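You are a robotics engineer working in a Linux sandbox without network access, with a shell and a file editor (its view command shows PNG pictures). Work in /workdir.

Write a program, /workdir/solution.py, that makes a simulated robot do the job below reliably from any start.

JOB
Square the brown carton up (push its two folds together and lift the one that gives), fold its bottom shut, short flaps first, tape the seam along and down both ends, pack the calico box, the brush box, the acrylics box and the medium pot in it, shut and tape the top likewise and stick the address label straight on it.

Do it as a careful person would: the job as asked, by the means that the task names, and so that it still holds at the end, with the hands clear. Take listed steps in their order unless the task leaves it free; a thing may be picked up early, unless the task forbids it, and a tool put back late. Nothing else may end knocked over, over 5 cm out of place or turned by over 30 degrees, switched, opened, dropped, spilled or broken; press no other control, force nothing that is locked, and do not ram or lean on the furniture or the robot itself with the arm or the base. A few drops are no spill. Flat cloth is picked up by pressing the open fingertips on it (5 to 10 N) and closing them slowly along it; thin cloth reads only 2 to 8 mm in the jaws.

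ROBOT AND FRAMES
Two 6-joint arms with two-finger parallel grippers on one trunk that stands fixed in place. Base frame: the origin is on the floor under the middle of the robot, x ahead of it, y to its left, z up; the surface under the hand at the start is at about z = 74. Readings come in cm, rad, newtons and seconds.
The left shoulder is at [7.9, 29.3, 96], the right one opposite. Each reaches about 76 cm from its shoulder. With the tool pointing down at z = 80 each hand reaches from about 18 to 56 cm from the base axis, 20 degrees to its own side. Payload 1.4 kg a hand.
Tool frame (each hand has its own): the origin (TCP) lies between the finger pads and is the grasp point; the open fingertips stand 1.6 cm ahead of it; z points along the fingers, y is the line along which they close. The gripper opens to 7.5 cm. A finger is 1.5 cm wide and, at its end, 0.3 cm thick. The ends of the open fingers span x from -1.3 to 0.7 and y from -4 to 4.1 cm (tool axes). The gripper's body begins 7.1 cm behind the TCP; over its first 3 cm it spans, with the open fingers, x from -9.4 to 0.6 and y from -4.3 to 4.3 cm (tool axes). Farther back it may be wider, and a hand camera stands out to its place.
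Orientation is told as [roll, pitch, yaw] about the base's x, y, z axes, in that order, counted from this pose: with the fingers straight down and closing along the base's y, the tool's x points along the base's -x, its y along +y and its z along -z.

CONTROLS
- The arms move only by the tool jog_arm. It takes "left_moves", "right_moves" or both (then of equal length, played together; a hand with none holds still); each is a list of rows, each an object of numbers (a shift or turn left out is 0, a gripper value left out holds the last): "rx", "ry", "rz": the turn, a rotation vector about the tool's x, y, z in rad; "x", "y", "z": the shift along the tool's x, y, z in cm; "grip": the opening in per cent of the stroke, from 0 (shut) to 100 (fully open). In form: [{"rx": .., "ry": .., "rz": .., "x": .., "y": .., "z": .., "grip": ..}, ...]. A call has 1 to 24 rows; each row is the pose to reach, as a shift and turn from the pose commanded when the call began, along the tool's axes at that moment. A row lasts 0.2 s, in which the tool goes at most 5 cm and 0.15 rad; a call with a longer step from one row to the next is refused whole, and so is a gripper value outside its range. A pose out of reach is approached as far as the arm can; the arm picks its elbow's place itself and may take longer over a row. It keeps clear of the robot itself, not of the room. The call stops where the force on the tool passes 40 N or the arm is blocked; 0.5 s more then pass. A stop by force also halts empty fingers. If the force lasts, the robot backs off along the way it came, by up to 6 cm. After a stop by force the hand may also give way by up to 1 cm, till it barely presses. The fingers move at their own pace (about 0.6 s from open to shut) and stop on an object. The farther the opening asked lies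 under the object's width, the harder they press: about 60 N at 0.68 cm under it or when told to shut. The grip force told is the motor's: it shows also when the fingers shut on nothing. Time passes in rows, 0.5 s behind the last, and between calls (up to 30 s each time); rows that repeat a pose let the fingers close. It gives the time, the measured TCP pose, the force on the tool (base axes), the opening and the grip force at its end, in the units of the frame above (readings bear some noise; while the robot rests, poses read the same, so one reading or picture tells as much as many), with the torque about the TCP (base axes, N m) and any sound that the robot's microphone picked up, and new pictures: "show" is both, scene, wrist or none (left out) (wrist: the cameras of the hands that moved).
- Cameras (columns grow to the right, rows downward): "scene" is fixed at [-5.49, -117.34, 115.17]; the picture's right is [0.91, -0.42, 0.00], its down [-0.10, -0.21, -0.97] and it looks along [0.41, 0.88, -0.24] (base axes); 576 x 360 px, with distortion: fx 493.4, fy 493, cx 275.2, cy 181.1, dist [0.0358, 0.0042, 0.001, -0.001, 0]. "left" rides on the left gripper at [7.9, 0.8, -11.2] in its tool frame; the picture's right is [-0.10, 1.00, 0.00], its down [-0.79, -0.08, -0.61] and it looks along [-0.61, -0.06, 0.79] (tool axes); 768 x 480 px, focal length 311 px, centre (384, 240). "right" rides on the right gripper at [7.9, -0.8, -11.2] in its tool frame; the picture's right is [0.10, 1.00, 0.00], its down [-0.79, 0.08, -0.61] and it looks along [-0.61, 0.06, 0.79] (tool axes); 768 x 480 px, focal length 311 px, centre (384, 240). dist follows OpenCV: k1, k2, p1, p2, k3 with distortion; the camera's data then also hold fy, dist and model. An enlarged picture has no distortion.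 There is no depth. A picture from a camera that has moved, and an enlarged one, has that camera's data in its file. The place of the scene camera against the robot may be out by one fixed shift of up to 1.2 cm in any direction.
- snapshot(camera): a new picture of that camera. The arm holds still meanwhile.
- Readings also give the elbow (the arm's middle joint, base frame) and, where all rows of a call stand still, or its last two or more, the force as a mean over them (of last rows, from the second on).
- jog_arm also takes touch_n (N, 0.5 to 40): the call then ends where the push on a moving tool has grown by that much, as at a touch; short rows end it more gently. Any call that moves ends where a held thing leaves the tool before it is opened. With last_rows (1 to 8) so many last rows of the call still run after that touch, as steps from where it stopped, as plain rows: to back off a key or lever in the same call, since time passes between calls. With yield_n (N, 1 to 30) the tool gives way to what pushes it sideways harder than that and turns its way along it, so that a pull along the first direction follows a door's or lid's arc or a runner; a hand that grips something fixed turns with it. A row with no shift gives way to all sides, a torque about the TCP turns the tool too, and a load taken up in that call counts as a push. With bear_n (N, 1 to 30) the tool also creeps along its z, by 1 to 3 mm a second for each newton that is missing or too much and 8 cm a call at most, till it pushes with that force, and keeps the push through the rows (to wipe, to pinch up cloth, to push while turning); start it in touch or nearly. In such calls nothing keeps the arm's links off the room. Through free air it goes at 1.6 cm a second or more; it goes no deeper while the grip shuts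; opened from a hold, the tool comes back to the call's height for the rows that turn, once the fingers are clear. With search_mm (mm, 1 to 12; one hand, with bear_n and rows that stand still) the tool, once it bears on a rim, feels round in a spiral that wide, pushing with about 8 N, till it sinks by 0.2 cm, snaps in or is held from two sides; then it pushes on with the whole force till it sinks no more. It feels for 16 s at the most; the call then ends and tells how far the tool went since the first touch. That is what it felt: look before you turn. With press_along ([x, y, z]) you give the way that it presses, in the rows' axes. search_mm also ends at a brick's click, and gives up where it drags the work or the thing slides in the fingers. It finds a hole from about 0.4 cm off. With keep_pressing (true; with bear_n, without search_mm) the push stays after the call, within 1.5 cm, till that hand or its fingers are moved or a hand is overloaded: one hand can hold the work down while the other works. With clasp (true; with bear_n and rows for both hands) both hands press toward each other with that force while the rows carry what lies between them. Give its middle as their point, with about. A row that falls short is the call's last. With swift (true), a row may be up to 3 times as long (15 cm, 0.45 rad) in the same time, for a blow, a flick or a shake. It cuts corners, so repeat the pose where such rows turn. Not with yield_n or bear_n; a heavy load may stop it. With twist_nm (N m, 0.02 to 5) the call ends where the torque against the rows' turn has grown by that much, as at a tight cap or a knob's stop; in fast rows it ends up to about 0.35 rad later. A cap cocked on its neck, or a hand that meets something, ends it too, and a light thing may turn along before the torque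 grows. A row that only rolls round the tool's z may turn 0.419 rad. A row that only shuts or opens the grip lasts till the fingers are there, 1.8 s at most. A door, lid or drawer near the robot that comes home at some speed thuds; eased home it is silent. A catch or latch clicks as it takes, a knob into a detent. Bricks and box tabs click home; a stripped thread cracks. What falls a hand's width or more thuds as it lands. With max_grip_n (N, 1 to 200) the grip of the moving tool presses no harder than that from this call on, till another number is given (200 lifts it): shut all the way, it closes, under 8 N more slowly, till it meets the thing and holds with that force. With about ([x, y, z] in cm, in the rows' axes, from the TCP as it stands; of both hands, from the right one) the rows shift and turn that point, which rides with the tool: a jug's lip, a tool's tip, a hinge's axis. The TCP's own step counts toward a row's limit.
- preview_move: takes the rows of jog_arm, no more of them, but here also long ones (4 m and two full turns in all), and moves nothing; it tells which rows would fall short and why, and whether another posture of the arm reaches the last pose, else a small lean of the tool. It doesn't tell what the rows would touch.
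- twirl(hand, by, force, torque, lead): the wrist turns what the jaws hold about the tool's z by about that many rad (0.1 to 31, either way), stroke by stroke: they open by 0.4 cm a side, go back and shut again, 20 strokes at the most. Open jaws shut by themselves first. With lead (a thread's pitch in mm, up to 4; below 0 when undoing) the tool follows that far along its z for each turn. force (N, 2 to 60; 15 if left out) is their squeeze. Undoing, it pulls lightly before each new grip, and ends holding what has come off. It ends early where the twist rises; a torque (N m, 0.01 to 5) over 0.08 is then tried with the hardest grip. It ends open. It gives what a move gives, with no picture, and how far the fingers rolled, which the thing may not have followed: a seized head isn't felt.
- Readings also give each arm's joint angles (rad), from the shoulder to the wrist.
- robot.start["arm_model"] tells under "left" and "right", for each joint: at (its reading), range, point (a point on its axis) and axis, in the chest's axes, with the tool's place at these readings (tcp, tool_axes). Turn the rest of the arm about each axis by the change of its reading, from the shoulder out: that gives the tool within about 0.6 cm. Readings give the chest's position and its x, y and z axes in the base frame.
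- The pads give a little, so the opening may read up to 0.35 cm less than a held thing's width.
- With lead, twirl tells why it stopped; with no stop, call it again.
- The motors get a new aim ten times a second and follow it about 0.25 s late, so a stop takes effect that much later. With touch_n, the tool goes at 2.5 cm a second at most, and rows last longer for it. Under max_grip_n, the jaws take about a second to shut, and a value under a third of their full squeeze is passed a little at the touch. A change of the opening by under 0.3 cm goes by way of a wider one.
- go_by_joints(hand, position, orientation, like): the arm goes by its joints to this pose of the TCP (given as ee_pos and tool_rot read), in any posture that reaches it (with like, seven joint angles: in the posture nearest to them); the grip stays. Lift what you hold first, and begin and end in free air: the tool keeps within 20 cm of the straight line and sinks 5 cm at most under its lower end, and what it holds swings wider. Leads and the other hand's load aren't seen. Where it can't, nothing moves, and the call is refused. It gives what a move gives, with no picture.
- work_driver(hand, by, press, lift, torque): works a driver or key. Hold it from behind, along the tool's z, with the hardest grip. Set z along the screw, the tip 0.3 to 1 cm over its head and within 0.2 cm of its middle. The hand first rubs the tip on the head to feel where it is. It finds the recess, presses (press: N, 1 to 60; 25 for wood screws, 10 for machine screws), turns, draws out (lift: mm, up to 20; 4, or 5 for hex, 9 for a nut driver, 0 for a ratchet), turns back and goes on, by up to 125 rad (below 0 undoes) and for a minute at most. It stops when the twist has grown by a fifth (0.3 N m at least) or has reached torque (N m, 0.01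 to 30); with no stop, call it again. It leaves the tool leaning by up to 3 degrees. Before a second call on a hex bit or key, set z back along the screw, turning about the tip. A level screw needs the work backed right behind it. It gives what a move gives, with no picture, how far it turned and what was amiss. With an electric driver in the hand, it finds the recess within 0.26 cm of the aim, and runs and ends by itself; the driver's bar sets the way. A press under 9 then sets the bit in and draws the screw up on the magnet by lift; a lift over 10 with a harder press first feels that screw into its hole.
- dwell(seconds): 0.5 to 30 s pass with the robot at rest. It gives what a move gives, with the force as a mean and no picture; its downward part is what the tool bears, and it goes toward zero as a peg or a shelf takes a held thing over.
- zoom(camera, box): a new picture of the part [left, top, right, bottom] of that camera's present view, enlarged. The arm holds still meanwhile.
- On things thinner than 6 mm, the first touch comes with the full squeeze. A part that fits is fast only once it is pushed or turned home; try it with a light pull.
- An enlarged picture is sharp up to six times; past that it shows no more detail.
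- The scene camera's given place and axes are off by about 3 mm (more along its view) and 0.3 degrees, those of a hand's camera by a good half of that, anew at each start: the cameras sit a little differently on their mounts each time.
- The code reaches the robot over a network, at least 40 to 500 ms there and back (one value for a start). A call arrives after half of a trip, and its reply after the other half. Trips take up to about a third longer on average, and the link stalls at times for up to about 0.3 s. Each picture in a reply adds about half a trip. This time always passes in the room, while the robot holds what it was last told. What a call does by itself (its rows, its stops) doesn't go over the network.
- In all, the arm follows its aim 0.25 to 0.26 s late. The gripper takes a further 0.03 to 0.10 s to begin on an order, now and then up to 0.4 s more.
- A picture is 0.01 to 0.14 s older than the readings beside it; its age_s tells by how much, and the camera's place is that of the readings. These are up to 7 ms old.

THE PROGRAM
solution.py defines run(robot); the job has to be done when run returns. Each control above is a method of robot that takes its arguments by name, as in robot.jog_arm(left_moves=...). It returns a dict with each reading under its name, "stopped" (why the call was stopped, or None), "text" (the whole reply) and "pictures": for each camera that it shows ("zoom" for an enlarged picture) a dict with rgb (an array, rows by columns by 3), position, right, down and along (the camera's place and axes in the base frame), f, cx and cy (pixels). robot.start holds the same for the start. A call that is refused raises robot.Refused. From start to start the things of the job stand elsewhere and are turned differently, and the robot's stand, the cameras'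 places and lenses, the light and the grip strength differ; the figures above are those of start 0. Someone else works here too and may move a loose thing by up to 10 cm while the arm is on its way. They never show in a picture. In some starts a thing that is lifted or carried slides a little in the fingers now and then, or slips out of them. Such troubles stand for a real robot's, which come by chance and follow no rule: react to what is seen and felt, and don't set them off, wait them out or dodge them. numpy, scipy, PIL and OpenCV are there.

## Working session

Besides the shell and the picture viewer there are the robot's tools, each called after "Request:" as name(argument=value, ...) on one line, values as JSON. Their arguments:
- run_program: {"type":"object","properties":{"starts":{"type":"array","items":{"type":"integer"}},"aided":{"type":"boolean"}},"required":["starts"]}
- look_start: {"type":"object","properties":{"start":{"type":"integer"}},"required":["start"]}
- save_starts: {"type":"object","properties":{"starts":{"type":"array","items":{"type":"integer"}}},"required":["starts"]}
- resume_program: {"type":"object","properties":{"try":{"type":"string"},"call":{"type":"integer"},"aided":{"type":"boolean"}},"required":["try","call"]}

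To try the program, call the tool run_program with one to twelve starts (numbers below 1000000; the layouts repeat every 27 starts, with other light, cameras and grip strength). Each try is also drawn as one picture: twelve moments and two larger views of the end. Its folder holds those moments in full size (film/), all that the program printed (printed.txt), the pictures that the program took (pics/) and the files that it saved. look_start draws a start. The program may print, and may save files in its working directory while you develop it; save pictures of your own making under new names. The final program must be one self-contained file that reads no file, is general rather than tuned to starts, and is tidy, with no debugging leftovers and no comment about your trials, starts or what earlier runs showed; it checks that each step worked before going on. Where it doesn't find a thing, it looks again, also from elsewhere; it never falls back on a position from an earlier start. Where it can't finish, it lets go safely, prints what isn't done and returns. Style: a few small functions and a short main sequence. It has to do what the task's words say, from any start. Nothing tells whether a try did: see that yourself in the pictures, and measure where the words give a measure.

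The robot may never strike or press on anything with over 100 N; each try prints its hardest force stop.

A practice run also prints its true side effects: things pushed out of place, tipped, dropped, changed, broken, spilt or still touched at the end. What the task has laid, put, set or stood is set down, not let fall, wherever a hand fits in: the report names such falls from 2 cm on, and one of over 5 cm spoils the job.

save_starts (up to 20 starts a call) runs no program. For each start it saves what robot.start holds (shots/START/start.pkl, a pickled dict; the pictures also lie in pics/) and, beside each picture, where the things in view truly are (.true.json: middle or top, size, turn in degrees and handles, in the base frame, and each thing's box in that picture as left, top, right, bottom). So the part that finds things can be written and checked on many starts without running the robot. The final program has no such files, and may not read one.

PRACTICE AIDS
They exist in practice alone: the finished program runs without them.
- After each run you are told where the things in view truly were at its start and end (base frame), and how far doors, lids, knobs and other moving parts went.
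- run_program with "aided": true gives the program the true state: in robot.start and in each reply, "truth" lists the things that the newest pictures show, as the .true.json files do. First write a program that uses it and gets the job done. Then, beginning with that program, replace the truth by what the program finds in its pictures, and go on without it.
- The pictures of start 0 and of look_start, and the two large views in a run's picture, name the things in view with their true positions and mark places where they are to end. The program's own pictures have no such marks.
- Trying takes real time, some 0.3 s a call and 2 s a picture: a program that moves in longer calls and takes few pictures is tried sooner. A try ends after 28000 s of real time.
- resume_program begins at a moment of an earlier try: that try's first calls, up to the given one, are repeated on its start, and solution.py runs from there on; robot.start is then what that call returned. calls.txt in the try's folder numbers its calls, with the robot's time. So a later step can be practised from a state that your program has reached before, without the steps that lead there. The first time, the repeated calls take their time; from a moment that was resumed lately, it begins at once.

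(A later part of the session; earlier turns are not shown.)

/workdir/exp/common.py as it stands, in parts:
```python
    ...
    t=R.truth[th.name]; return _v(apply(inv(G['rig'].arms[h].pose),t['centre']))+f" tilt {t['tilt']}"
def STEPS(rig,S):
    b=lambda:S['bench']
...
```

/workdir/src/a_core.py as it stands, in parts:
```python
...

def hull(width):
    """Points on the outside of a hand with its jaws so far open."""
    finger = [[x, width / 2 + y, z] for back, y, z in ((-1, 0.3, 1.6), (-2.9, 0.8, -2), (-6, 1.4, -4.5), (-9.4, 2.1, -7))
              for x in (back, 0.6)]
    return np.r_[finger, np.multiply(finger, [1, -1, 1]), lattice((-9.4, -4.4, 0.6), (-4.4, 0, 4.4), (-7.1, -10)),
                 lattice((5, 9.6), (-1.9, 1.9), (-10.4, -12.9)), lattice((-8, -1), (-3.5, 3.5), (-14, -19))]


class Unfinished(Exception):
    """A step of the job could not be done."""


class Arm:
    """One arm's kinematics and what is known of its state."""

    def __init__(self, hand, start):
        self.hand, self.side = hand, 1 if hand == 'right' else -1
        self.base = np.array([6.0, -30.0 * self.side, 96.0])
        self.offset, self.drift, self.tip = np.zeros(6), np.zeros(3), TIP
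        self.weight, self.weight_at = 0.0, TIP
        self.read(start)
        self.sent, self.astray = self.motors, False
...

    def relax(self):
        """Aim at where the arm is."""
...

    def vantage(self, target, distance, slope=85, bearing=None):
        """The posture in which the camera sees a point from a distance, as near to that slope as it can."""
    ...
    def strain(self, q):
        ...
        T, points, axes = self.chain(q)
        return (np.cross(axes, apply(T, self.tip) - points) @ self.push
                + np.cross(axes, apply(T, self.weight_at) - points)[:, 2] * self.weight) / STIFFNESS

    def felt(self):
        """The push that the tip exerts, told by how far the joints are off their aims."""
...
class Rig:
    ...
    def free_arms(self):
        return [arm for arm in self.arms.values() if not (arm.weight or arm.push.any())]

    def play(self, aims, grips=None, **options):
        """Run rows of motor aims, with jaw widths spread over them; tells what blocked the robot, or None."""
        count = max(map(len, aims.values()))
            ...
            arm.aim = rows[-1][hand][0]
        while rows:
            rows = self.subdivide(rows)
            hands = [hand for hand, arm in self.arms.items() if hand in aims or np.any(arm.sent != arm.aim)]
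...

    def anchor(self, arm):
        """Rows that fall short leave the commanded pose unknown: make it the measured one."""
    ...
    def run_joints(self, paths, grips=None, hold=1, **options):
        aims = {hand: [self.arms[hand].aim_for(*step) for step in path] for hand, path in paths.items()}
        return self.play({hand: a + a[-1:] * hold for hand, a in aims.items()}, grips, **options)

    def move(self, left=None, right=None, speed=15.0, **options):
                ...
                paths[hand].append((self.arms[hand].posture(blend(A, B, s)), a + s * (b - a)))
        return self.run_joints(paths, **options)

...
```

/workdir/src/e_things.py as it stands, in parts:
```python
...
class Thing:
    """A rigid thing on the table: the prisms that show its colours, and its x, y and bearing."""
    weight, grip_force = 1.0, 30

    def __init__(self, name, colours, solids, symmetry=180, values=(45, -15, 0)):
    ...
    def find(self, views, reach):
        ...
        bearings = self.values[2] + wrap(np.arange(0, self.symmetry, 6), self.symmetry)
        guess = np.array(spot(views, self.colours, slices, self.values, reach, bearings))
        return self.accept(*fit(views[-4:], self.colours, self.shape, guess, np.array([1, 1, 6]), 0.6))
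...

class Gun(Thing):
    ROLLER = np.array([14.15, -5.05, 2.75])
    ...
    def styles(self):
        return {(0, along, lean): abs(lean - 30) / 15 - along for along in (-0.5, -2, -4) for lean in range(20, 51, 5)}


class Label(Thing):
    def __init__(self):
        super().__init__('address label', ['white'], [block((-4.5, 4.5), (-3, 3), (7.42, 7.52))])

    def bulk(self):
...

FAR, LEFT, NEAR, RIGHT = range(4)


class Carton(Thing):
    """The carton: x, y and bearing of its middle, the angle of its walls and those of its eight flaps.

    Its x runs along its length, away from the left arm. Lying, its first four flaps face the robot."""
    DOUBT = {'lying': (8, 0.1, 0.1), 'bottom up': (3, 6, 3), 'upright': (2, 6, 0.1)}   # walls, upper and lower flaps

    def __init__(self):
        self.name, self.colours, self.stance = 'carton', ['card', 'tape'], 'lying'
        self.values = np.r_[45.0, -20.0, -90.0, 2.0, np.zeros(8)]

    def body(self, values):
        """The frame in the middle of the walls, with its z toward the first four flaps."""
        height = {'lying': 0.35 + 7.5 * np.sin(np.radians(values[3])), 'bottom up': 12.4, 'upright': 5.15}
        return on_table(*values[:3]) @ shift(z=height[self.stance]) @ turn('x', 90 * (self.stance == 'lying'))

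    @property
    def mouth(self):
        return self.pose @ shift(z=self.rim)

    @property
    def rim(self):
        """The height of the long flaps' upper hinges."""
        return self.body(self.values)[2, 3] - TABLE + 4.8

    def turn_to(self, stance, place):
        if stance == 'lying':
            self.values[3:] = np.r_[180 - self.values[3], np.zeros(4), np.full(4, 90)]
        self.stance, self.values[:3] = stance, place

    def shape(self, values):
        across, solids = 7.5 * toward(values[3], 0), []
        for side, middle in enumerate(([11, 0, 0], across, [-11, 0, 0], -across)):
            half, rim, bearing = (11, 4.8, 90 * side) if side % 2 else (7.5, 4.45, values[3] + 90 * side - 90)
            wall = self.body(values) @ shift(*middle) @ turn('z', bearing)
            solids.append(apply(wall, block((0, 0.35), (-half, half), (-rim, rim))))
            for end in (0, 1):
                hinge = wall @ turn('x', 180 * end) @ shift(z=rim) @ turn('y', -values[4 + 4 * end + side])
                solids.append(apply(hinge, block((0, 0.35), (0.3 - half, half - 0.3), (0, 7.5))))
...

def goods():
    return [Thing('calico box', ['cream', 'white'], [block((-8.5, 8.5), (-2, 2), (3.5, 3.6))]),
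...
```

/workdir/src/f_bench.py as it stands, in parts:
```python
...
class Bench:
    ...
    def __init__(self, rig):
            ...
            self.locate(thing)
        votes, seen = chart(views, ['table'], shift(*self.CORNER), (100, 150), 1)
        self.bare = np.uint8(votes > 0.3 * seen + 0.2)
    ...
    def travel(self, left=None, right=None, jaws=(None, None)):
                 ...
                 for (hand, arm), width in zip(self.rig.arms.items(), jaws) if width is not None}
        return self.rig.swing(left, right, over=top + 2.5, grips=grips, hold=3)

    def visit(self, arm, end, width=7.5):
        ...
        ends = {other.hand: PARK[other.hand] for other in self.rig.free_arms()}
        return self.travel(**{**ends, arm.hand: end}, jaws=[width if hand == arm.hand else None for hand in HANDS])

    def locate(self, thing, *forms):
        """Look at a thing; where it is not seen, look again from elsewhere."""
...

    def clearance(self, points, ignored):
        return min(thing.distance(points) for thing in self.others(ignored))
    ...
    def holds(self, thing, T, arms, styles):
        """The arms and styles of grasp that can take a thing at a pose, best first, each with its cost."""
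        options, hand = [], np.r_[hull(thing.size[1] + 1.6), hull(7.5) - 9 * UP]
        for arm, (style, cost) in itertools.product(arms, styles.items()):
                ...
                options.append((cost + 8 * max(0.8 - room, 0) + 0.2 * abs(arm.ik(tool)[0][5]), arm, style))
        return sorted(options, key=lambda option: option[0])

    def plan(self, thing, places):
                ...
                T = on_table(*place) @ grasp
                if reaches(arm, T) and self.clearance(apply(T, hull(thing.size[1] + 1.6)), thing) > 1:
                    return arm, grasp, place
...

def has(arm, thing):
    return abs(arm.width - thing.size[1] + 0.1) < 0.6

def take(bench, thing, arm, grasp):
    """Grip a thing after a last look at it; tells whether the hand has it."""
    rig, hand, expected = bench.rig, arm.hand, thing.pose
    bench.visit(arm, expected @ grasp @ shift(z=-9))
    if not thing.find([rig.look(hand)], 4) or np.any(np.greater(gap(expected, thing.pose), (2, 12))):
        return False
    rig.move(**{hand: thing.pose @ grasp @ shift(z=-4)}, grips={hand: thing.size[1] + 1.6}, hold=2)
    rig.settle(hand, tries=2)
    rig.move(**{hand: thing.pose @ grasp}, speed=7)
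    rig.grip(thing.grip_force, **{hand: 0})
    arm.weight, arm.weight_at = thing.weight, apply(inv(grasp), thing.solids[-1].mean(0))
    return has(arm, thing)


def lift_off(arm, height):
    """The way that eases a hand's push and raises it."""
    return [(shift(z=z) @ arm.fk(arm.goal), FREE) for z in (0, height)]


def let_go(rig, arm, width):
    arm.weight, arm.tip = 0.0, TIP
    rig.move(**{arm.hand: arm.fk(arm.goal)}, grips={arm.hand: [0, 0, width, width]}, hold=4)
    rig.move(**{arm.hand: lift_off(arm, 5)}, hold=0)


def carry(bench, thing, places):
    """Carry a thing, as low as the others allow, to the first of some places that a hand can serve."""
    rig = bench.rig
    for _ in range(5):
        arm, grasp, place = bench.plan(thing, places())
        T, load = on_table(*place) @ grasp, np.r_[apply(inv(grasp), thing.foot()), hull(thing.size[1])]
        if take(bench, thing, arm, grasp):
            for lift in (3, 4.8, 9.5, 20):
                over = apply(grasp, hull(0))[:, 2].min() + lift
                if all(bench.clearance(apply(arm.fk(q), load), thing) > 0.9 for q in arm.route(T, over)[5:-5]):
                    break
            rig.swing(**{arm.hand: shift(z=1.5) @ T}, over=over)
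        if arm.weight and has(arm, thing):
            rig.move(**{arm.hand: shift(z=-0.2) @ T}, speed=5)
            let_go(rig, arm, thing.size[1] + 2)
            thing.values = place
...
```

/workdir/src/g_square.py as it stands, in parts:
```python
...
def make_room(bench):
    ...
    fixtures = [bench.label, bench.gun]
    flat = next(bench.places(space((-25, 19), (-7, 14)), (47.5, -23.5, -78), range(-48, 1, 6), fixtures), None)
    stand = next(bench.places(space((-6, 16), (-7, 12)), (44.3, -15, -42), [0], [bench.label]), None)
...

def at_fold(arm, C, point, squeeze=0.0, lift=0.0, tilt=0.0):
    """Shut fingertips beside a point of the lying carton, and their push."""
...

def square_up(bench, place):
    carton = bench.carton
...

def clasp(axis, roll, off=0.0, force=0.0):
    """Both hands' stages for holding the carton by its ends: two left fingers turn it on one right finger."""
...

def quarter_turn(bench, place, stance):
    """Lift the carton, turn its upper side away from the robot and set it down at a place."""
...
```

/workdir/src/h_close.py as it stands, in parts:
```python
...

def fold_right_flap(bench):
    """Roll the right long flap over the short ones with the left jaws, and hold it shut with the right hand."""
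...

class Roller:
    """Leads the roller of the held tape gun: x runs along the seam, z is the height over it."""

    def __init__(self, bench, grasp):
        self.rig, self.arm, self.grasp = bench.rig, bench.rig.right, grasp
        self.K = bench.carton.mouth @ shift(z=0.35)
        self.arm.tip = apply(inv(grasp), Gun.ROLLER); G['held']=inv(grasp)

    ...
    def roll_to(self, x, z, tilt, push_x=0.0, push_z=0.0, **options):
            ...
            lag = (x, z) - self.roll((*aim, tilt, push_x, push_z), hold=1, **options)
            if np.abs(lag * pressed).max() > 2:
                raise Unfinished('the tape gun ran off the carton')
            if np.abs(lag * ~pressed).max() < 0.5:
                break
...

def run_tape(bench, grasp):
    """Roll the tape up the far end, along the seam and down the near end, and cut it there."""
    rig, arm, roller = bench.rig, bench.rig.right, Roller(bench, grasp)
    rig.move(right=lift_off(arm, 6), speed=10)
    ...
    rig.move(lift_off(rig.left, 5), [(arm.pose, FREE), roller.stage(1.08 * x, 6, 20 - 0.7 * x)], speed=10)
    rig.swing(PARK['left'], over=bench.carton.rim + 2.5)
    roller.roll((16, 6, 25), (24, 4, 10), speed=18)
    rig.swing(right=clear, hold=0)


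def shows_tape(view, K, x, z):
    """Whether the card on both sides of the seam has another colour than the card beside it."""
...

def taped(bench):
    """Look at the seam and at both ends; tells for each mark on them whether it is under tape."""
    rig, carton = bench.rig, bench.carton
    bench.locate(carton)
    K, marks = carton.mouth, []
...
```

View /workdir/tmp/a.png

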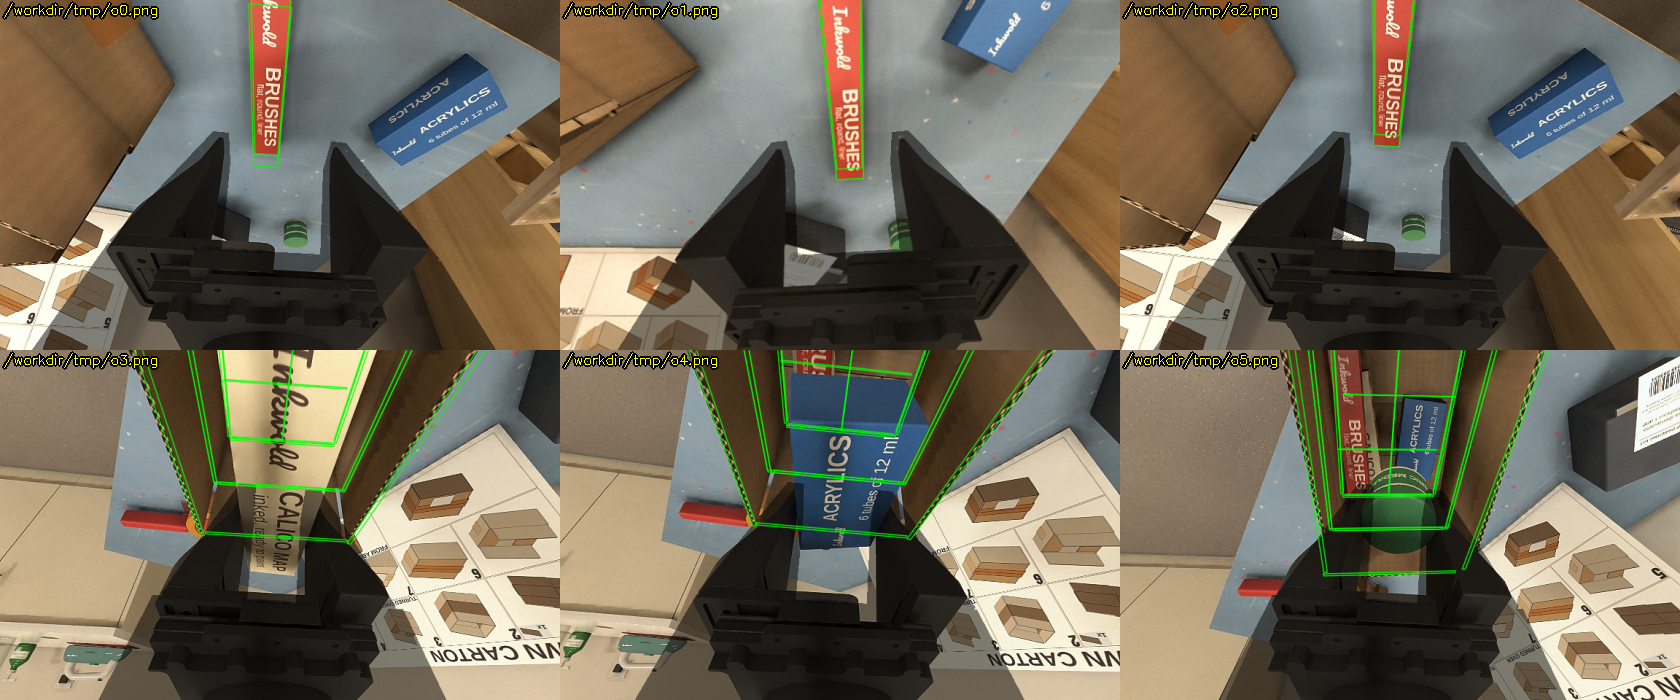

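```bash
cd /workdir && mkdir -p bak && cp -r src bak/src_075 && cat > tmp/e1.py <<'E'
exec(open('/workdir/tools/sub.py').read())
sub('src/a_core.py',
('def hull(width):','class Arm:'),'''def hull(width):
    """Points on the outside of a hand with its jaws so far open."""
    finger = [[x, width / 2 + y, z] for back, y, z in ((-1, 0.3, 1.6), (-2.9, 0.8, -2), (-6, 1.4, -4.5), (-9.4, 2.1, -7))
              for x in (back, back / 2, 0.6)]
    return np.r_[finger, np.multiply(finger, [1, -1, 1]), lattice((-9.4, -4.4, 0.6), (-4.4, 0, 4.4), (-7.1, -10)),
                 lattice((5, 9.6), (-1.9, 1.9), (-10.4, -12.9)), lattice((-8, -1), (-3.5, 3.5), (-14, -19))]


class Unfinished(Exception):
    """A step of the job has not worked."""


def require(condition, trouble):
    if not condition:
        raise Unfinished(trouble)


''',
'''        self.offset, self.drift, self.tip = np.zeros(6), np.zeros(3), TIP
        self.weight, self.weight_at = 0.0, TIP
''','''        self.offset, self.drift = np.zeros(6), np.zeros(3)
        self.hold(None)
''',
'''    def relax(self):''','''    def hold(self, thing, grasp=None):
        self.load, self.grasp, self.tip = thing, grasp, TIP

    def check_load(self):
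        thing = self.load
        if thing and abs(self.width - thing.size[1] + 0.1) > 0.6:
            self.hold(None)
            thing.lost = True
            raise Unfinished(f'the {thing.name} is not in the fingers')

    def relax(self):''',
'''    def vantage(self, target''','''    def outline(self, T, width):
        """Points on the outside of the hand and its wrist motor at a pose."""
        _, points, axes = self.chain(self.ik(T)[0])
        return np.r_[apply(T, hull(width)), points[4] - 6.5 * self.side * axes[4] + lattice(*[(-3, 0, 3)] * 3)]

    def vantage(self, target''',
('''        return (np.cross(axes, apply(T, self.tip) - points) @ self.push''','''    def felt'''),
'''        torques = np.cross(axes, apply(T, self.tip) - points) @ self.push
        if self.load:
            middle = apply(T @ inv(self.grasp), self.load.solids[-1].mean(0))
            torques += np.cross(axes, middle - points)[:, 2] * self.load.weight
        return torques / STIFFNESS

''',
'if not (arm.weight or arm.push.any())','if not (arm.load or arm.push.any())',
'''with jaw widths spread over them; tells what blocked the robot, or None."""''','''with jaw widths spread over them."""''',
('''        while rows:
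''','''    def anchor'''),'''        interruptions = 0
        while rows:
            rows = self.subdivide(rows)
            hands = [hand for hand, arm in self.arms.items() if hand in aims or np.any(arm.sent != arm.aim)]
            stopped = self.send(rows[:24], hands, **options)
            done = re.search(r'row (\\d+)', stopped)
            rows = rows[min(int(done[1]) if done else 24, len(rows)) - ('left the tool' in stopped):]
            interruptions += bool(stopped)
            require(interruptions < 8 and re.search('^$|left the tool|out of reach', stopped), stopped)

    def send(self, rows, hands, **options):
        """Run rows in one call; tells what cut them short, if anything did."""
        moves = {hand + '_moves': [self.arms[hand].row(*row[hand]) for row in rows] for hand in hands}
        self.reply = self.robot.jog_arm(**moves, **options)
        stopped, short = self.reply['stopped'], re.findall('out of reach.*', self.reply['text'])
        for hand, arm in self.arms.items():
            arm.read(self.reply)
            arm.sent = arm.motors if stopped else rows[-1][hand][0]
            arm.astray = not stopped and (arm.astray or short and hand in hands)
            if arm.astray:
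                self.anchor(arm)
        for arm in self.arms.values():
            arm.check_load()
        return stopped or ' '.join(short)

''')
import re
s=open('/workdir/src/a_core.py').read()
s=s.replace('        return self.play(','        self.play(').replace('        return self.run_joints(','        self.run_joints(')
open('/workdir/src/a_core.py','w').write(s)

sub('src/e_things.py',
'    weight, grip_force = 1.0, 30\n','    weight, grip_force, lost = 1.0, 30, False\n',
('''        guess = np.array(spot(views, self.colours, slices''','class Gun'),'''        guesses = self.values, np.array(spot(views, self.colours, slices, self.values, reach, bearings))
        return self.accept([fit(views[-4:], self.colours, self.shape, guess, np.array([1, 1, 6]), 0.6)
                            for guess in guesses])

    def accept(self, fits):
        values, support = max(fits, key=lambda found: found[1])
        if support > 0.5:
            self.values = values
        return support > 0.5


''',
'''for lean in range(20, 51, 5)}
''','''for lean in range(20, 51, 5)}

    @staticmethod
    def swivelled(place, by):
        """Its place after a turn about its heavy end."""
        return np.r_[apply(on_table(*place) @ shift(4) @ turn('z', by), [-4, 0, 0])[:2], place[2] + by]
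''',
('FAR, LEFT, NEAR, RIGHT = range(4)','def goods'),'''FAR, LEFT, NEAR, RIGHT = range(4)
FLAT, BOTTOM_UP, ON_ITS_SIDE, UPRIGHT = range(4)


class Carton(Thing):
    """The carton: x, y and bearing of its middle, then its form: the angles of its walls and four flaps, its stance.

    Its x runs along its length, away from the left arm. The four flaps are those that face up or face the robot."""

    def __init__(self):
        self.name, self.colours = 'carton', ['card', 'tape']
        self.values = np.r_[45.0, -20.0, -90.0, 2.0, np.zeros(4), FLAT]

    @property
    def flaps(self):
        return self.values[4:8]

    @property
    def stance(self):
        return round(self.values[8])

    @property
    def mouth(self):
        """The frame between the long flaps' upper hinges."""
        return self.body(self.values) @ shift(z=4.8)

    def body(self, values):
        """The frame in the middle of the walls, with its z toward the four flaps."""
        stance = round(values[8])
        height = {BOTTOM_UP: 12.4, UPRIGHT: 5.15}.get(stance, 0.35 + 7.5 * np.sin(np.radians(values[3])))
        return on_table(*values[:3]) @ shift(z=height) @ turn('x', 0 if stance % 2 else 90)

    def turned(self):
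        """Its form after a quarter turn."""
        walls = 180 - self.values[3] if self.stance == BOTTOM_UP else self.values[3]
        return walls, 0, 0, 0, 0, self.stance + 1

    def forms(self):
        """The forms that it may have after a mishap."""
        if self.stance == FLAT:
            return [(walls, 0, 0, 0, 0, FLAT) for walls in (2, 25, 50, 75, 105)]
        flaps = (0, 0, 0, 0), (45, 0, 45, 0), (87, 0, 87, 42), (87, 45, 87, 45), (90, 90, 90, 90)
        return [(self.values[3], *angles, self.stance) for angles in flaps if self.stance % 2]

    def shape(self, values):
        across, solids, others = 7.5 * toward(values[3], 0), [], 90 * (round(values[8]) > BOTTOM_UP)
        for side, middle in enumerate(([11, 0, 0], across, [-11, 0, 0], -across)):
            half, rim, bearing = (11, 4.8, 90 * side) if side % 2 else (7.5, 4.45, values[3] + 90 * side - 90)
            wall = self.body(values) @ shift(*middle) @ turn('z', bearing)
            solids.append(apply(wall, block((0, 0.35), (-half, half), (-rim, rim))))
            for end, angle in ((0, values[4 + side]), (180, others)):
                hinge = wall @ turn('x', end) @ shift(z=rim) @ turn('y', -angle)
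                solids.append(apply(hinge, block((0, 0.35), (0.3 - half, half - 0.3), (0, 7.5))))
        return solids

    def bulk(self):
        length, width = np.abs(7.5 * toward(self.values[3], 0)[:2]) + (11.35, 0.35)
        if self.stance % 2 == 0:
            return [block((-length, length), (-12.3, 12.3), (0, 2 * width))]
        top = self.mouth[2, 3] - TABLE + max(7.5 * np.cos(np.radians(self.flaps)).max(), 0.35)
        return [block((-length, length), (-width, width), (0, top))]

    def find(self, views, reach, forms=()):
        """Search round its last place, in its last form and in others."""
        doubt = (3, 6) if self.stance % 2 else (8, 0.1)
        spread = np.r_[1.5, 1.5, 6, np.repeat(doubt, (1, 4)), 0.1]
        bearings, fits = self.values[2] + np.arange(-3, 3.1, 0.4) * min(reach, 15), []
        for form in (self.values[3:], *forms):
            parts = np.array(self.shape(np.r_[0, 0, 0, form])) - TABLE * UP
            place = spot(views if form[0] < 12 else views[-1:], self.colours, [(parts[..., 2].mean(), parts)],
                         self.values, reach, bearings)
            for blur in (1.8, 0.9):
                fits.append(fit(views[-4:], self.colours, self.shape, np.r_[place, form], spread, blur))
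                place = fits[-1][0][:3]
        return self.accept(fits)


''')

sub('src/f_bench.py',
'''        votes, seen = chart(views, ['table']''','''        self.gun_place = self.gun.values.copy()
        votes, seen = chart(views, ['table']''',
'        return self.rig.swing(left, right, over=top','        self.rig.swing(left, right, over=top',
'        return self.travel(**{**ends','        self.travel(**{**ends',
('    def locate(self','    def clearance'),'''    def look_at(self, arm, *vantage):
        self.visit(arm, arm.vantage(*vantage))
        self.view = self.rig.look(arm.hand)
        return self.view

    def locate(self, thing, *forms, looks=1):
        """Look at a thing; where it is not seen, look again from elsewhere."""
        target = thing.pose[:3, 3] + UP * thing.bulk()[0][:, 2].max() * 0.7
        arms, views = sorted(self.rig.free_arms(), key=lambda arm: np.linalg.norm(arm.base - target)), []
        for k, (arm, reach) in enumerate(((arms[0], 12), (arms[-1], 20), (arms[0], 50))):
            back = k + 2 * (self.rig.right not in arms)
            views.append(self.look_at(arm, target, (36, 42, 46, 48, 46)[back], (60, 50, 40, 45, 30)[back]))
            if len(views) >= looks and thing.find(views, reach, *forms):
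                return thing.pose
        raise Unfinished(f'the {thing.name} is not to be found')

''',
('        options, hand = [], np.r_[hull','        return sorted(options'),'''        options = []
        for arm, (style, cost) in itertools.product(arms, styles.items()):
            tool = T @ thing.grasp(*style)
            if reaches(arm, tool):
                hand = np.r_[arm.outline(tool, thing.size[1] + 1.6), apply(tool, hull(7.5) - 9 * UP)]
                room = min(self.clearance(hand, thing), self.carton.distance(hand) - 0.8)
                options.append((cost + 8 * max(1 - room, 0) + 0.2 * abs(arm.ik(tool)[0][5]), arm, style))
''',
'self.clearance(apply(T, hull(thing.size[1] + 1.6)), thing) > 1:','self.clearance(arm.outline(T, thing.size[1] + 2), thing) > 1.2:',
('def has(arm',''),'''def take(bench, thing, arm, grasp):
    """Grip a thing after a last look at it."""
    rig, hand, expected = bench.rig, arm.hand, thing.pose
    bench.visit(arm, expected @ grasp @ shift(z=-9))
    require(thing.find([rig.look(hand)], 4) and np.all(np.less(gap(expected, thing.pose), (2, 12))),
            f'the {thing.name} is no longer where it was')
    rig.move(**{hand: thing.pose @ grasp @ shift(z=-4)}, grips={hand: thing.size[1] + 1.6}, hold=2)
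    rig.settle(hand, tries=2)
    rig.move(**{hand: thing.pose @ grasp}, speed=7)
    rig.grip(thing.grip_force, **{hand: 0})
    arm.hold(thing, grasp)
    arm.check_load()


def lift_off(arm, height):
    """The way that eases a hand's push and raises it."""
    return [(shift(z=z) @ arm.fk(arm.goal), FREE) for z in (0, height)]


def let_go(rig, arm, slack):
    width = arm.load.size[1] + slack
    arm.hold(None)
    rig.move(**{arm.hand: arm.fk(arm.goal)}, grips={arm.hand: [0, 0, width, width]}, hold=4)
    rig.move(**{arm.hand: lift_off(arm, 5)}, hold=0)


def put_down(bench, arm, place):
    """Carry the held thing to a place on the table, as low as the other things allow."""
    rig, thing, T = bench.rig, arm.load, on_table(*place) @ arm.grasp
    load = np.r_[apply(inv(arm.grasp), thing.foot()), hull(thing.size[1])]
    for lift in (3, 4.8, 9.5, 20):
        over = apply(arm.grasp, hull(0))[:, 2].min() + lift
        if all(bench.clearance(apply(arm.fk(q), load), thing) > 0.9 for q in arm.route(T, over)[5:-5]):
            break
    rig.swing(**{arm.hand: shift(z=1.5) @ T}, over=over)
    rig.move(**{arm.hand: shift(z=-0.2) @ T}, speed=5)
    let_go(rig, arm, 2)
    thing.values = np.array(place)


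def carry(bench, thing, places):
    """Carry a thing to the first of some places that a hand can serve, and look where it lies."""
    arm, grasp, place = bench.plan(thing, places)
    take(bench, thing, arm, grasp)
    put_down(bench, arm, place)
    bench.locate(thing)


def free_hands(bench):
    """Draw the empty hands back, put down what is held where it came from, and park the arms."""
    rig = bench.rig
    for arm in rig.arms.values():
        arm.relax()
    with contextlib.suppress(Unfinished):
        rig.move(**{arm.hand: [arm.pose] * 4 + [shift(z=1) @ arm.pose @ shift(z=-3)] for arm in rig.free_arms()},
                 grips={arm.hand: arm.width + 1.2 for arm in rig.free_arms()}, speed=6)
    for arm in rig.arms.values():
        with contextlib.suppress(Unfinished):
            if arm.load:
                put_down(bench, arm, arm.load.values)
    with contextlib.suppress(Unfinished):
        bench.travel(**PARK)
''')

sub('src/g_square.py',
('    flat = next(bench.places','def at_fold('),'''    bench.mat = next(bench.places(space((-25, 19), (-7, 14)), (47.5, -23.5, -78), range(-48, 1, 6), fixtures), None)
    bench.stand = next(bench.places(space((-6, 16), (-7, 12)), (45.7, -15, -42), [0], [bench.label]), None)
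    require(bench.mat is not None and bench.stand is not None, 'there is no room to work')
    kept = [space((-22.5, 19), (-12.3, 12.3), values) for values in (bench.mat, bench.carton.values[:3])]
    kept.append(space((-13, 17), (-12.3, 12.3), bench.stand))
    for thing in bench.goods:
        if min(room.distance(apply(thing.pose, thing.foot())) for room in kept) < 0.3:
            bench.locate(thing)
            wish = np.r_[thing.values[:2] + 8 * unit(bench.rig.left.base[:2] - thing.values[:2]), thing.values[2]]
            carry(bench, thing, bench.places(thing, wish, range(-90, 91, 15), kept + bench.others(thing)))


''',
('def square_up(bench','def clasp'),'''def square_up(bench):
    carton = bench.carton
    for attempt in range(7):
        C = bench.locate(carton, carton.forms() if attempt else [])
        angle = carton.values[3]
        if angle > 86:
            return
        if angle > 20:
            set_walls(bench, 6)
        elif np.any(np.greater(gap(C, on_table(*bench.mat)), (3, 8))):
            slide_flat(bench, bench.mat)
        else:
            push_folds(bench, 26 + attempt)
    raise Unfinished('the carton does not come square')


''',
('def quarter_turn',''),'''def set_on_stand(bench, turning):
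    """Lift the carton, maybe turn its upper side away from the robot, and set it down where it is to stand."""
    rig, carton, form = bench.rig, bench.carton, bench.carton.values[3:]
    pivot = 1.5 * UP * (carton.stance + turning == UPRIGHT)
    start = pose(apply(carton.body(carton.values), pivot), carton.pose[:3, :3])
    bench.travel(*(T for T, _ in clasp(start, 45, 3)), jaws=(5.5, 1))
    rig.settle(*HANDS, tries=1)
    rig.move(*in_step(clasp(start, 45), clasp(start, 45, 0, 6)), speed=4, grips=dict(right=[1, 7.5, 7.5])); say('clasp','l','r')
    require(all(gap(arm.pose, arm.fk(arm.goal))[0] < 2.2 for arm in rig.arms.values()), 'the carton is not clasped')
    carton.values = np.r_[bench.stand, carton.turned() if turning else form]
    end = pose(apply(carton.body(carton.values), pivot), carton.pose[:3, :3])
    high, last = [shift(z=TABLE + 16.5 - axis[2, 3] if turning else 1) @ axis for axis in (start, end)], 45 - 90 * turning
    rig.move(*in_step(*(clasp(blend(*high, s), 45 + s * (last - 45), 0, 6) for s in np.linspace(0, 1, 10)),
                      clasp(end, last, 0, 6)), speed=8); say('down','l','r')
    rig.move(*in_step(clasp(end, last), clasp(end, last, 3)), speed=6, grips=dict(right=[7.5, 7.5, 1]))
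    bench.locate(carton, [form] * turning)


def in_step(*pairs):
    return map(list, zip(*pairs))


def stand_carton(bench, stance):
    """Bring the carton into a stance on the place where it is to stand."""
    carton = bench.carton
    for _ in range(5):
        if carton.stance == stance and np.all(np.less(gap(carton.pose, on_table(*bench.stand)), (2.5, 7))):
            return
        set_on_stand(bench, carton.stance < stance)
    raise Unfinished('the carton does not stand as it should')
''')

sub('src/h_close.py',
('def fold_right_flap','class Roller'),'''def roll_right_flap(bench):
    """Roll the right long flap over the short ones with the left jaws, and hand it over to the right fingertips."""
    rig, K = bench.rig, bench.carton.mouth

    def roll(angle, press=0, bearing=22):
        return K @ astride(RIGHT, angle, -6.5, np.interp(angle, [30, 70], [-0.2, 1.2]), bearing, 30, -0.43), -press * UP
    rig.move([roll(0, 5, 8), roll(0, 4)], speed=5, grips=dict(left=[7.5, 1.7])); say('shut','l')
    rig.move([roll(a, 4) for a in range(10, 71, 5)], speed=7); say('roll','l')
    rig.move(right=[pressing(K, FAR, 90, 3.5, out) for out in (1, 7.5)] + [pressing(K, RIGHT, 55, 5.5, 4)]
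             + [(pressing(K, RIGHT, 58, 5.5)[0], press * UP) for press in (0, -5.5)], speed=10); say('took','r')
    rig.move([roll(58)] * 3 + [K @ astride(RIGHT, 56, x, 2.3, 15, 30, 0.3) for x in (-9, -14)], speed=8,
             grips=dict(left=3.2)); say('off','r')


def held_shut(bench, arm, flaps):
    """Check that a hand's fingertips rest on the right long flap, and that this lies level."""
    bench.carton.flaps[:] = flaps
    bench.locate(bench.carton)
    tip = apply(inv(bench.carton.mouth) @ arm.pose, EDGE); print('   tip',_v(tip))
    require(np.all(np.abs(tip - [0, -4, 0.35]) < [10, 3.5, 1]), 'the flaps are not held shut')


def crease_left_flap(bench):
    """Bend the left long flap over in a pinch, so that it stays half shut."""
    rig, K = bench.rig, bench.carton.mouth

    def pinch(angle, x=-7.5):
        return K @ astride(LEFT, angle, x, 4.5, 0, 20)
    bench.travel(pinch(0, -14.5), jaws=(5, None))
    rig.move(pinch(0), speed=10)
    rig.grip(25, left=0); say(f'pinch {rig.left.width}','l')
    require(rig.left.width > 0.1, 'the long flap is not between the fingers')
    rig.move([pinch(a) for a in range(5, 76, 5)], speed=8, hold=9); say('75','l','r')
    rig.move([pinch(a) for a in range(70, 34, -5)], speed=8, grips=dict(left=[0.8, 1.5, 4]))
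    rig.move([pinch(35, -14), shift(z=6) @ K @ astride(LEFT, 10, -14, 5, -20, 15)], hold=0)
    bench.carton.flaps[LEFT] = 40


def bar_long_flaps(bench):
    """Press the left long flap shut with the left fingers laid across both, and take the right hand off."""
    rig, K = bench.rig, bench.carton.mouth

    def bar(angle, press=0, above=0):
        bearing = np.interp(angle, [35, 80], [-50, -72])
        return K @ edge_at(on_flap(LEFT, angle, 7.5) + above * UP, bearing, 8, 2.4), -press * UP
    bench.travel(bar(33, 0, 3)[0], jaws=(1, None))
    rig.move([bar(33, 0, 1), bar(45)] + [bar(a, 5 + 3 * (a > 70)) for a in range(50, 91, 10)], speed=6); say('90','l','r')
    rig.move(right=lift_off(rig.right, 4))


def fold_shut(bench):
    """Fold what is not yet folded, short flaps first; the left hand stays on the long ones."""
    rig, carton, K = bench.rig, bench.carton, bench.carton.mouth
    if carton.flaps[[FAR, NEAR]].min() < 65:
        fold_short_flaps(bench)
        roll_right_flap(bench)
    else:
        bench.visit(rig.right, pressing(K, RIGHT, 40, 5.5, 2)[0], 0)
    rig.move(right=[pressing(K, RIGHT, a, 5.5, force=a / 8) for a in (65, 75, 85, 90)], speed=6); say('first','r')
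    held_shut(bench, rig.right, (90, carton.flaps[LEFT], 90, 90))
    if carton.flaps[LEFT] < 25:
        crease_left_flap(bench)
    bar_long_flaps(bench)
    held_shut(bench, rig.left, 90)


def swivel_needed(bench, place):
    """By how much the tape gun has to be turned at a place for the right hand to reach its handle."""
    gun = bench.gun
    for by in sorted(range(-72, 73, 8), key=abs):
        if bench.holds(gun, on_table(*gun.swivelled(place, by)), [bench.rig.right], gun.styles()):
            return by + 15 * np.sign(by)
    raise Unfinished('the tape gun is out of reach')


def swivel_gun(bench, by):
    """Turn the tape gun where it lies, with the fingertips at the end of its handle."""
    rig, gun, side = bench.rig, bench.gun, np.sign(by)

    def peg(share, off, z):
        point = apply(on_table(*gun.swivelled(gun.values, share * by)), [-13, side * off - 1.7, z])
        outward = heading(point - rig.right.base)
        return hand_at(point, toward(outward, 48), toward(outward - 90 * side, 0))
    bench.visit(rig.right, peg(0, 4.8, 7), 0)
    rig.move(right=[peg(0, 4.8, 3), *(peg(s, 2, 3) for s in np.linspace(0, 1, 5)), peg(1, 4.8, 3), peg(1, 4.8, 7)], speed=7)
    gun.values = gun.swivelled(gun.values, by)
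    bench.locate(gun)


def ready_gun(bench):
    """Lay the tape gun so that the right hand can take it the way that it tapes; gives that grasp."""
    gun, arm = bench.gun, bench.rig.right
    grasp, kept = gun.grasp(180, 0, 20), [space((-12, 21), (-20, 8), bench.stand)] + bench.others(gun)
    if arm.ik(bench.locate(gun) @ grasp)[1] < -0.03:
        if by := swivel_needed(bench, gun.values):
            swivel_gun(bench, by)
        carry(bench, gun, (place for place in bench.places(gun, (58, -50, 48), range(-12, 25, 6), kept)
                           if reaches(arm, on_table(*place) @ grasp)))
    return grasp


def take_gun(bench):
    """Take the tape gun for taping, and see how it sits in the hand."""
    gun, arm = bench.gun, bench.rig.right
    for _ in range(3):
        grasp = ready_gun(bench)
        with contextlib.suppress(Unfinished):
            take(bench, gun, arm, grasp)
            gun.find([bench.rig.look('right')], 2)
            return arm.hold(gun, inv(gun.pose) @ arm.pose)
    raise Unfinished('the tape gun cannot be taken')


def put_gun_back(bench):
    gun, place = bench.gun, bench.gun_place
    if np.any(np.greater(gap(bench.locate(gun), on_table(*place)), (2.5, 12))):
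        by = swivel_needed(bench, place)
        carry(bench, gun, bench.places(gun, gun.swivelled(place, by), (0, -8, 8), bench.others(gun), 0.5))
        if by:
            swivel_gun(bench, wrap(place[2] - gun.values[2]))
    require(np.all(np.less(gap(gun.pose, on_table(*place)), (4, 22))), 'the tape gun is not back in its place')


''',
'''    def __init__(self, bench, grasp):
        self.rig, self.arm, self.grasp = bench.rig, bench.rig.right, grasp
''','''    def __init__(self, bench):
        self.rig, self.arm, self.grasp = bench.rig, bench.rig.right, bench.rig.right.grasp
''',
"apply(inv(grasp), Gun.ROLLER); G['held']=inv(grasp)","apply(inv(self.grasp), Gun.ROLLER)",
'''            if np.abs(lag * pressed).max() > 2:
                raise Unfinished('the tape gun ran off the carton')
''','''            require(np.abs(lag * pressed).max() < 2, 'the tape gun ran off the carton')
''',
'def run_tape(bench, grasp):','def run_tape(bench):','Roller(bench, grasp)','Roller(bench)',
"    rig.swing(PARK['left'], over=bench.carton.rim + 2.5)\n","    bench.travel(PARK['left'])\n",
('def taped(bench)',''),'''def taped(bench):
    """Look at the seam and at both ends; tells whether all marks on them are under tape."""
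    rig, carton = bench.rig, bench.carton
    bench.locate(carton)
    K = carton.mouth
    marks = [shows_tape(bench.view, K, x, 0) for x in np.linspace(-9.8, 9.8, 12)]
    for arm, x, bearing, distance in ((rig.right, 17, 115, 28), (rig.left, -11, -8, 35)):
        view = bench.look_at(arm, apply(K, [x, 0, -3]), distance, 40, carton.values[2] + bearing); view.info = 'carton', carton.values.copy(), carton.stance, True; keep('end',view)
        marks += [shows_tape(view, K, 11.35 * arm.side, z) for z in (-1.7, -3.2, -4.7)]
    print('tape',_v(np.array(G.pop('con'))*100,0))
    return all(marks) or G.get('dry')


def close_carton(bench, stance):
    """Stand the carton with an open end up, fold that shut and tape it."""
    stand_carton(bench, stance); checkpoint(f'stand{stance}')
    ready_gun(bench)
    fold_shut(bench); checkpoint(f'fold{stance}')
    take_gun(bench)
    run_tape(bench)
    put_down(bench, bench.rig.right, bench.gun.values)
    require(taped(bench), 'the tape does not cover the seam and both ends')
''',
'''    roller.roll((16, 6, 25), (24, 4, 10), speed=18)
    rig.swing(right=clear, hold=0)
''','''    roller.roll((16, 6, 25), (24, 4, 10), speed=18)
    rig.swing(right=clear, hold=0)
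    rig.swing(right=shift(z=6) @ bench.gun.pose @ roller.grasp, over=21, hold=0)
    require(arm.load, 'the tape gun slipped out of the fingers')
''')

sub('src/i_pack.py',
('def lower_in','def label_grasp'),'''def lower_in(bench, lean, y, z):
    """Set the held thing down in the carton, so far from its middle and so high."""
    rig, carton, arm, thing = bench.rig, bench.carton, bench.rig.right, bench.rig.right.load

    def inside(y, z):
        return carton.pose @ shift(0, y, z) @ thing.grasp(0, -0.19 * lean, lean, 2.6 * y)
    rig.swing(right=inside(0, 19.5), over=20)
    bench.locate(carton); print('inhand',thing.name[:3],lean,inhand(thing))
    rig.move(right=inside(0, 18.5), speed=6)
    rig.settle('right', tries=1)
    rig.move(right=[inside(0, 7.5), inside(y, 7), inside(y, z - 0.2)], speed=9); say('in','r')
    require(arm.pose[2, 3] < inside(y, 9.4 - thing.size[2])[2, 3], f'the {thing.name} does not go in')
    let_go(rig, arm, 1)
    bench.things.remove(thing)
    rig.move(right=[inside(0, 10), inside(0, 18)]); say('out'); shot('out',cams='r')


def seen_inside(bench, thing):
    """Whether a thing's colour shows in the open carton."""
    view = bench.look_at(bench.rig.right, bench.carton.pose[:3, 3], 38, 90, bench.carton.values[2])
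    return chart([view], thing.colours, bench.carton.pose @ shift(-10, -7, 4), (20, 14), 1)[0].sum() > 5


def pack(bench, thing, y, z):
    """Put a thing in the carton with the right hand, after bringing it within that hand's reach."""
    bench.locate(thing)
    if not packing_style(bench, thing, thing.pose, y):
        relay = np.r_[apply(bench.carton.pose, [-20, 7, 0])[:2], 30]
        carry(bench, thing, (
            place for place in bench.places(thing, relay, range(-180, 180, 20), bench.others(thing), 2)
            if all(packing_style(bench, thing, shift(d, d) @ on_table(*place), y) for d in (0.6, -0.6))))
    style = packing_style(bench, thing, thing.pose, y); print('style',thing.name[:3],style and _v(style),thing.values)
    require(style, f'the {thing.name} is out of reach')
    take(bench, thing, bench.rig.right, thing.grasp(*style))
    lower_in(bench, style[2], y, z)


def pack_goods(bench):
    """Pack the goods in two stacks: the brush box on the calico box, the pot on the acrylics box."""
    for thing, y, z in zip(bench.goods, (-3.7, -3.7, 3.2, 3.2), (0.75, 4.35, 0.75, 4.15)):
        if thing in bench.things and thing.lost and seen_inside(bench, thing):
            bench.things.remove(thing)
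        if thing in bench.things:
            stand_carton(bench, UPRIGHT)
            pack(bench, thing, y, z)
    bench.locate(bench.carton)


''',
'''    rig.move(right=[dab(3, 0.3), dab(3, 4)])
    bench.locate(bench.carton)
''','''    rig.move(right=[dab(3, 0.3), dab(3, 4)])
    check_label(bench)


def check_label(bench):
    """Check that the label lies straight on the carton's top."""
    C = bench.locate(bench.carton)
    label = Thing('stuck label', ['white'], [block((-4.5, 4.5), (-3, 3), (10.25, 10.35))],
                  values=(*apply(C, [0, 4.3, 0])[:2], bench.carton.values[2]))
    if not label.find([bench.view], 6):
        bench.locate(label)
    print('label',_v((inv(C)@label.pose)[:2,3]),round(wrap(label.values[2]-bench.carton.values[2],180),1))
    require(abs(wrap(label.values[2] - bench.carton.values[2], 180)) < 8, 'the label is askew')
''')
open('/workdir/src/j_main.py','w').write('''

# ---------------------------------------------------------------- the job

JOB = {'make room': make_room,
       'square the carton up': square_up,
       'fold and tape its bottom': lambda bench: close_carton(bench, BOTTOM_UP),
       'turn it over': lambda bench: stand_carton(bench, UPRIGHT),
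       'pack the goods': pack_goods,
       'fold and tape its top': lambda bench: close_carton(bench, UPRIGHT),
       'stick the label on': stick_label}


def persevere(bench, step):
    """Do a step; after a mishap, free the hands, look again and go on. Tells whether it got done."""
    for attempt in range(6):
        try:
            if attempt:
                bench.locate(bench.carton, bench.carton.forms(), looks=2)
            step(bench)
            return True
        except Unfinished as mishap:
            print(f'Mishap: {mishap}.'); note_mishap()
            free_hands(bench)
    return False


def run(robot):
    undone = list(JOB)
    try:
        bench = Bench(Rig(robot))
        while undone and persevere(bench, JOB[undone[0]]):
            undone.pop(0)
        if not persevere(bench, put_gun_back):
            undone.append('put the tape gun back')
        bench.travel(**PARK)
    except (Unfinished, robot.Refused) as trouble:
        print(f'Stopped: {trouble}.')
    print(f'Not done: {", ".join(undone)}.' if undone else 'The carton is packed, taped and labelled.')
''')
sub('src/z_dev.py',
"e = {'bottom up': 'bottom', 'upright': 'top'}.get(b.carton.stance)","e = {1: 'bottom', 3: 'top'}.get(b.carton.stance)",
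"k = dict(flaps=getattr(th, 'stance', 'lying') != 'lying')","k = dict(flaps=getattr(th, 'stance', 0) % 2)",
"def _accept(th, values, support, f=Thing.accept): G['support'] = support; return f(th, values, support)","def _accept(th, fits, f=Thing.accept): G['support'] = max(s for v, s in fits); return f(th, fits)",
('def _has(arm','def run(robot)'),'''def _check(arm, f=Arm.check_load):
    if not G.get('dry'): f(arm)
Arm.check_load = _check
class Abort(Exception): pass
def note_mishap():
    import sys
    e = sys.exc_info()[1]; print(f"   at [{G['rec'].n}]", '>'.join(f.name for f in traceback.extract_tb(e.__traceback__)[1:] if f.name not in ('<lambda>', 'require', 'run_joints', 'play')))
    shot('mishap', [45, -15, 80], 40); G['mis'] = G.get('mis', 0) + 1
    if G['mis'] > G.get('patience', 3) or G.get('dry'): raise Abort()
''',
"k = {'tape gun': 'red tape gun',","k = {'stuck label': 'address label', 'tape gun': 'red tape gun',")
sub('exp/common.py',('def STEPS',''),'''def rest_of_close(bench):
    take_gun(bench); run_tape(bench); put_down(bench, bench.rig.right, bench.gun.values); require(taped(bench), 'tape')
def steps(rig,S,upto='end'):
    names=['cal','room','square','bottom','over','pack','top','label','back','end']; F=[None,*JOB.values(),put_gun_back,lambda b:b.travel(**PARK)]
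    at=G.get('from')
    if at is None: S['bench']=Bench(rig); checkpoint('cal'); at='cal'
    b=S['bench']
    if at in('fold1','fold3'):
        i=names.index({'fold1':'bottom','fold3':'top'}[at]); todo=[rest_of_close]; F[i]=lambda b,f=F[i]:(todo.pop() if todo else f)(b)
    at={'stand1':'square','fold1':'square','stand3':'pack','fold3':'pack'}.get(at,at)
    for i in range(names.index(at)+1,names.index(upto)+1):
        if not persevere(b,F[i]): return print('GAVE UP',names[i])
        checkpoint(names[i])
''')
sub('tools/dry.py',"max(w,2*(a.weight>0)),G.get('held') if h=='right' and a.weight else None)","max(w,2*bool(a.load)),g['inv'](a.grasp) if a.load and a.load.name=='tape gun' else None)",
"not(k.startswith('tape') and rig.arms[h].weight)","not(k.startswith('tape') and (rig.arms[h].load or moving)) and not(rig.arms[h].load and k[:5]==rig.arms[h].load.name[:5])",
"(3 if G.get('held') is not None and h=='right' else 0.6)","(3 if rig.arms[h].tip is not g['TIP'] and rig.arms[h].load else 0.6)",
"r[h+'_gripper_width']=s.w[h]","r[h+'_gripper_width']=max(s.w[h],.3)",
"g['checkpoint']=lambda n:g['print']('--',n)","g['checkpoint']=lambda n:None",
"('[','inhand')","('[','inhand','tape ','   tip','label ')")
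E
python3 tmp/e1.py && ./go end && time python3 tools/dry.py 0 10
```

```text
07:26:11
## dry 060_start0
   lean fold_short_flaps:1245 right 0.0cm 7deg
   lean fold_short_flaps:1247 right 0.0cm 14deg
   fold_shut>roll_right_flap 67 LR 1.9 body-elbow @5/5
   fold_shut>roll_right_flap 68 LR 2.4 body-elbow @2/14
   lean roll_right_flap:1258 right 0.0cm 11deg
   fold_shut>bar_long_flaps>travel>swing 81 LR 1.4 tipB-body @8/8
   fold_shut>bar_long_flaps 82 LR 1.4 tipB-body @2/15
   lean bar_long_flaps:1297 right 0.0cm 1deg
   lean along_seam:1421 left 0.0cm 9deg
   down_near_end>roll 113 rK 1.8 motor-trunk @16/16
   lean down_near_end:1429 left 0.0cm 14deg
   roll_to>roll 115 rK 1.8 motor-trunk @2/6
   lean run_tape:1448 left 0.0cm 3deg
   lean roll:1394 right 0.0cm 3deg
   stand_carton>set_on_stand>travel>swing 146 lK 1.6 j4-beam @15/15
   stand_carton>set_on_stand 148 lK 1.9 j4-beam @2/7
style cal 0.0,0.0,-10.0,-12.0 [38.5  2.1 30. ]
style bru 0.0,2.5,-10.0,0.0 [37.   5.1 30. ]
style acr 0.0,2.8,-20.0,12.0 [30.3 20.4 -3.9]
style med 20.0,-0.0,0.0,0.0 [35.5  3.6 30. ]
   lean lower_in:1505 right 0.0cm 1deg
   lean lower_in:1511 right 0.0cm 1deg
   lean fold_short_flaps:1247 right 0.0cm 7deg
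   fold_shut>roll_right_flap 257 LR 2.1 j5-upper @5/5
   lean roll_right_flap:1258 right 0.0cm 3deg
   fold_shut>bar_long_flaps>travel>swing 270 LR 1.4 tipB-body @8/8
   fold_shut>bar_long_flaps 271 LR 1.4 tipB-body @2/15
   lean along_seam:1421 left 0.0cm 6deg
   run_tape>along_seam 295 lE -0.3 cam-addre1 @9/9
   down_near_end>roll 302 rK 1.9 motor-trunk @16/16
   lean down_near_end:1429 left 0.0cm 11deg
   roll_to>roll 304 rK 1.8 motor-trunk @4/6
   lean run_tape:1448 left 0.0cm 3deg
end 359 calls 890 s real 29 cpu 29
## dry 59_start10
   square_up>set_walls>travel>swing 42 lK 0.5 motor-beam @12/12
   square_up>set_walls 48 lK 0.8 motor-beam @11/11
   look_at>visit>travel>swing 49 LR 2.1 j5-upper @2/12
   lean swivel_gun:1334 right 0.0cm 7deg
   lean fold_short_flaps:1245 right 0.0cm 7deg
   lean fold_short_flaps:1247 right 0.0cm 14deg
   fold_shut>fold_short_flaps 82 LR 2.0 finB-elbow @19/19
   fold_shut>roll_right_flap 83 LR 1.3 j5-elbow @5/5
   fold_shut>roll_right_flap 84 LR 2.0 body-elbow @2/14
   lean roll_right_flap:1258 right 0.0cm 10deg
   fold_shut>bar_long_flaps>travel>swing 97 LR 1.4 tipB-body @8/8
   fold_shut>bar_long_flaps 98 LR 1.4 tipB-body @2/15
   lean bar_long_flaps:1297 right 0.0cm 1deg
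   lean along_seam:1421 left 0.0cm 7deg
   down_near_end>roll 129 rK 1.8 motor-trunk @16/16
   lean down_near_end:1429 left 0.0cm 13deg
   roll_to>roll 131 rK 1.8 motor-trunk @2/6
   lean run_tape:1448 left 0.0cm 3deg
   lean roll:1394 right 0.0cm 3deg
   stand_carton>set_on_stand>travel>swing 163 lK 1.7 j4-beam @15/15
   stand_carton>set_on_stand 165 lK 2.1 j4-beam @2/7
style cal 180.0,0.0,0.0,-12.0 [ 46.    8.1 -50. ]
   lean lower_in:1505 right 0.0cm 1deg
style bru 180.0,0.0,10.0,-12.0 [39.4 20.  -2.3]
   lean lower_in:1505 right 0.0cm 4deg
   lean lower_in:1511 right 0.0cm 3deg
style acr .0,1.4,.0,.0 [33.   7.3  5. ]
style med 20.0,-0.0,0.0,0.0 [35.5  3.6 30. ]
   lean lower_in:1505 right 0.0cm 1deg
   lean fold_short_flaps:1247 right 0.0cm 7deg
   fold_shut>roll_right_flap 266 LR 1.8 j5-upper @5/5
   lean roll_right_flap:1258 right 0.0cm 3deg
   fold_shut>bar_long_flaps>travel>swing 279 LR 1.4 tipB-body @8/8
   fold_shut>bar_long_flaps 280 LR 1.4 tipB-body @2/15
   lean along_seam:1421 left 0.0cm 6deg
   run_tape>along_seam 304 lE -0.7 cam-addre0 @8/9
   down_near_end>roll 311 rK 1.9 motor-trunk @16/16
   lean down_near_end:1429 left 0.0cm 10deg
   run_tape>down_near_end 312 lE -0.1 cam-addre0 @8/12
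   roll_to>roll 313 rK 1.8 motor-trunk @6/6
   roll_to>roll 315 lE -0.1 cam-addre0 @2/3
   roll_to>roll 316 lE -0.1 cam-addre0 @2/7
   down_near_end>roll 317 lE -0.1 cam-addre0 @2/13
   lean run_tape:1448 left 0.0cm 1deg
   close_carton>run_tape 318 lE -0.1 cam-addre0 @2/13
   stick_label>peel_label 338 lE 0.5 finB-addre0 @7/7
   persevere>stick_label 344 LR 2.3 tipA-tipA @1/1
   lean stick_label:1584 left 0.0cm 7deg
end 373 calls 944 s real 36 cpu 63
real	1m6.149s
user	1m2.827s
sys	0m0.474s
```

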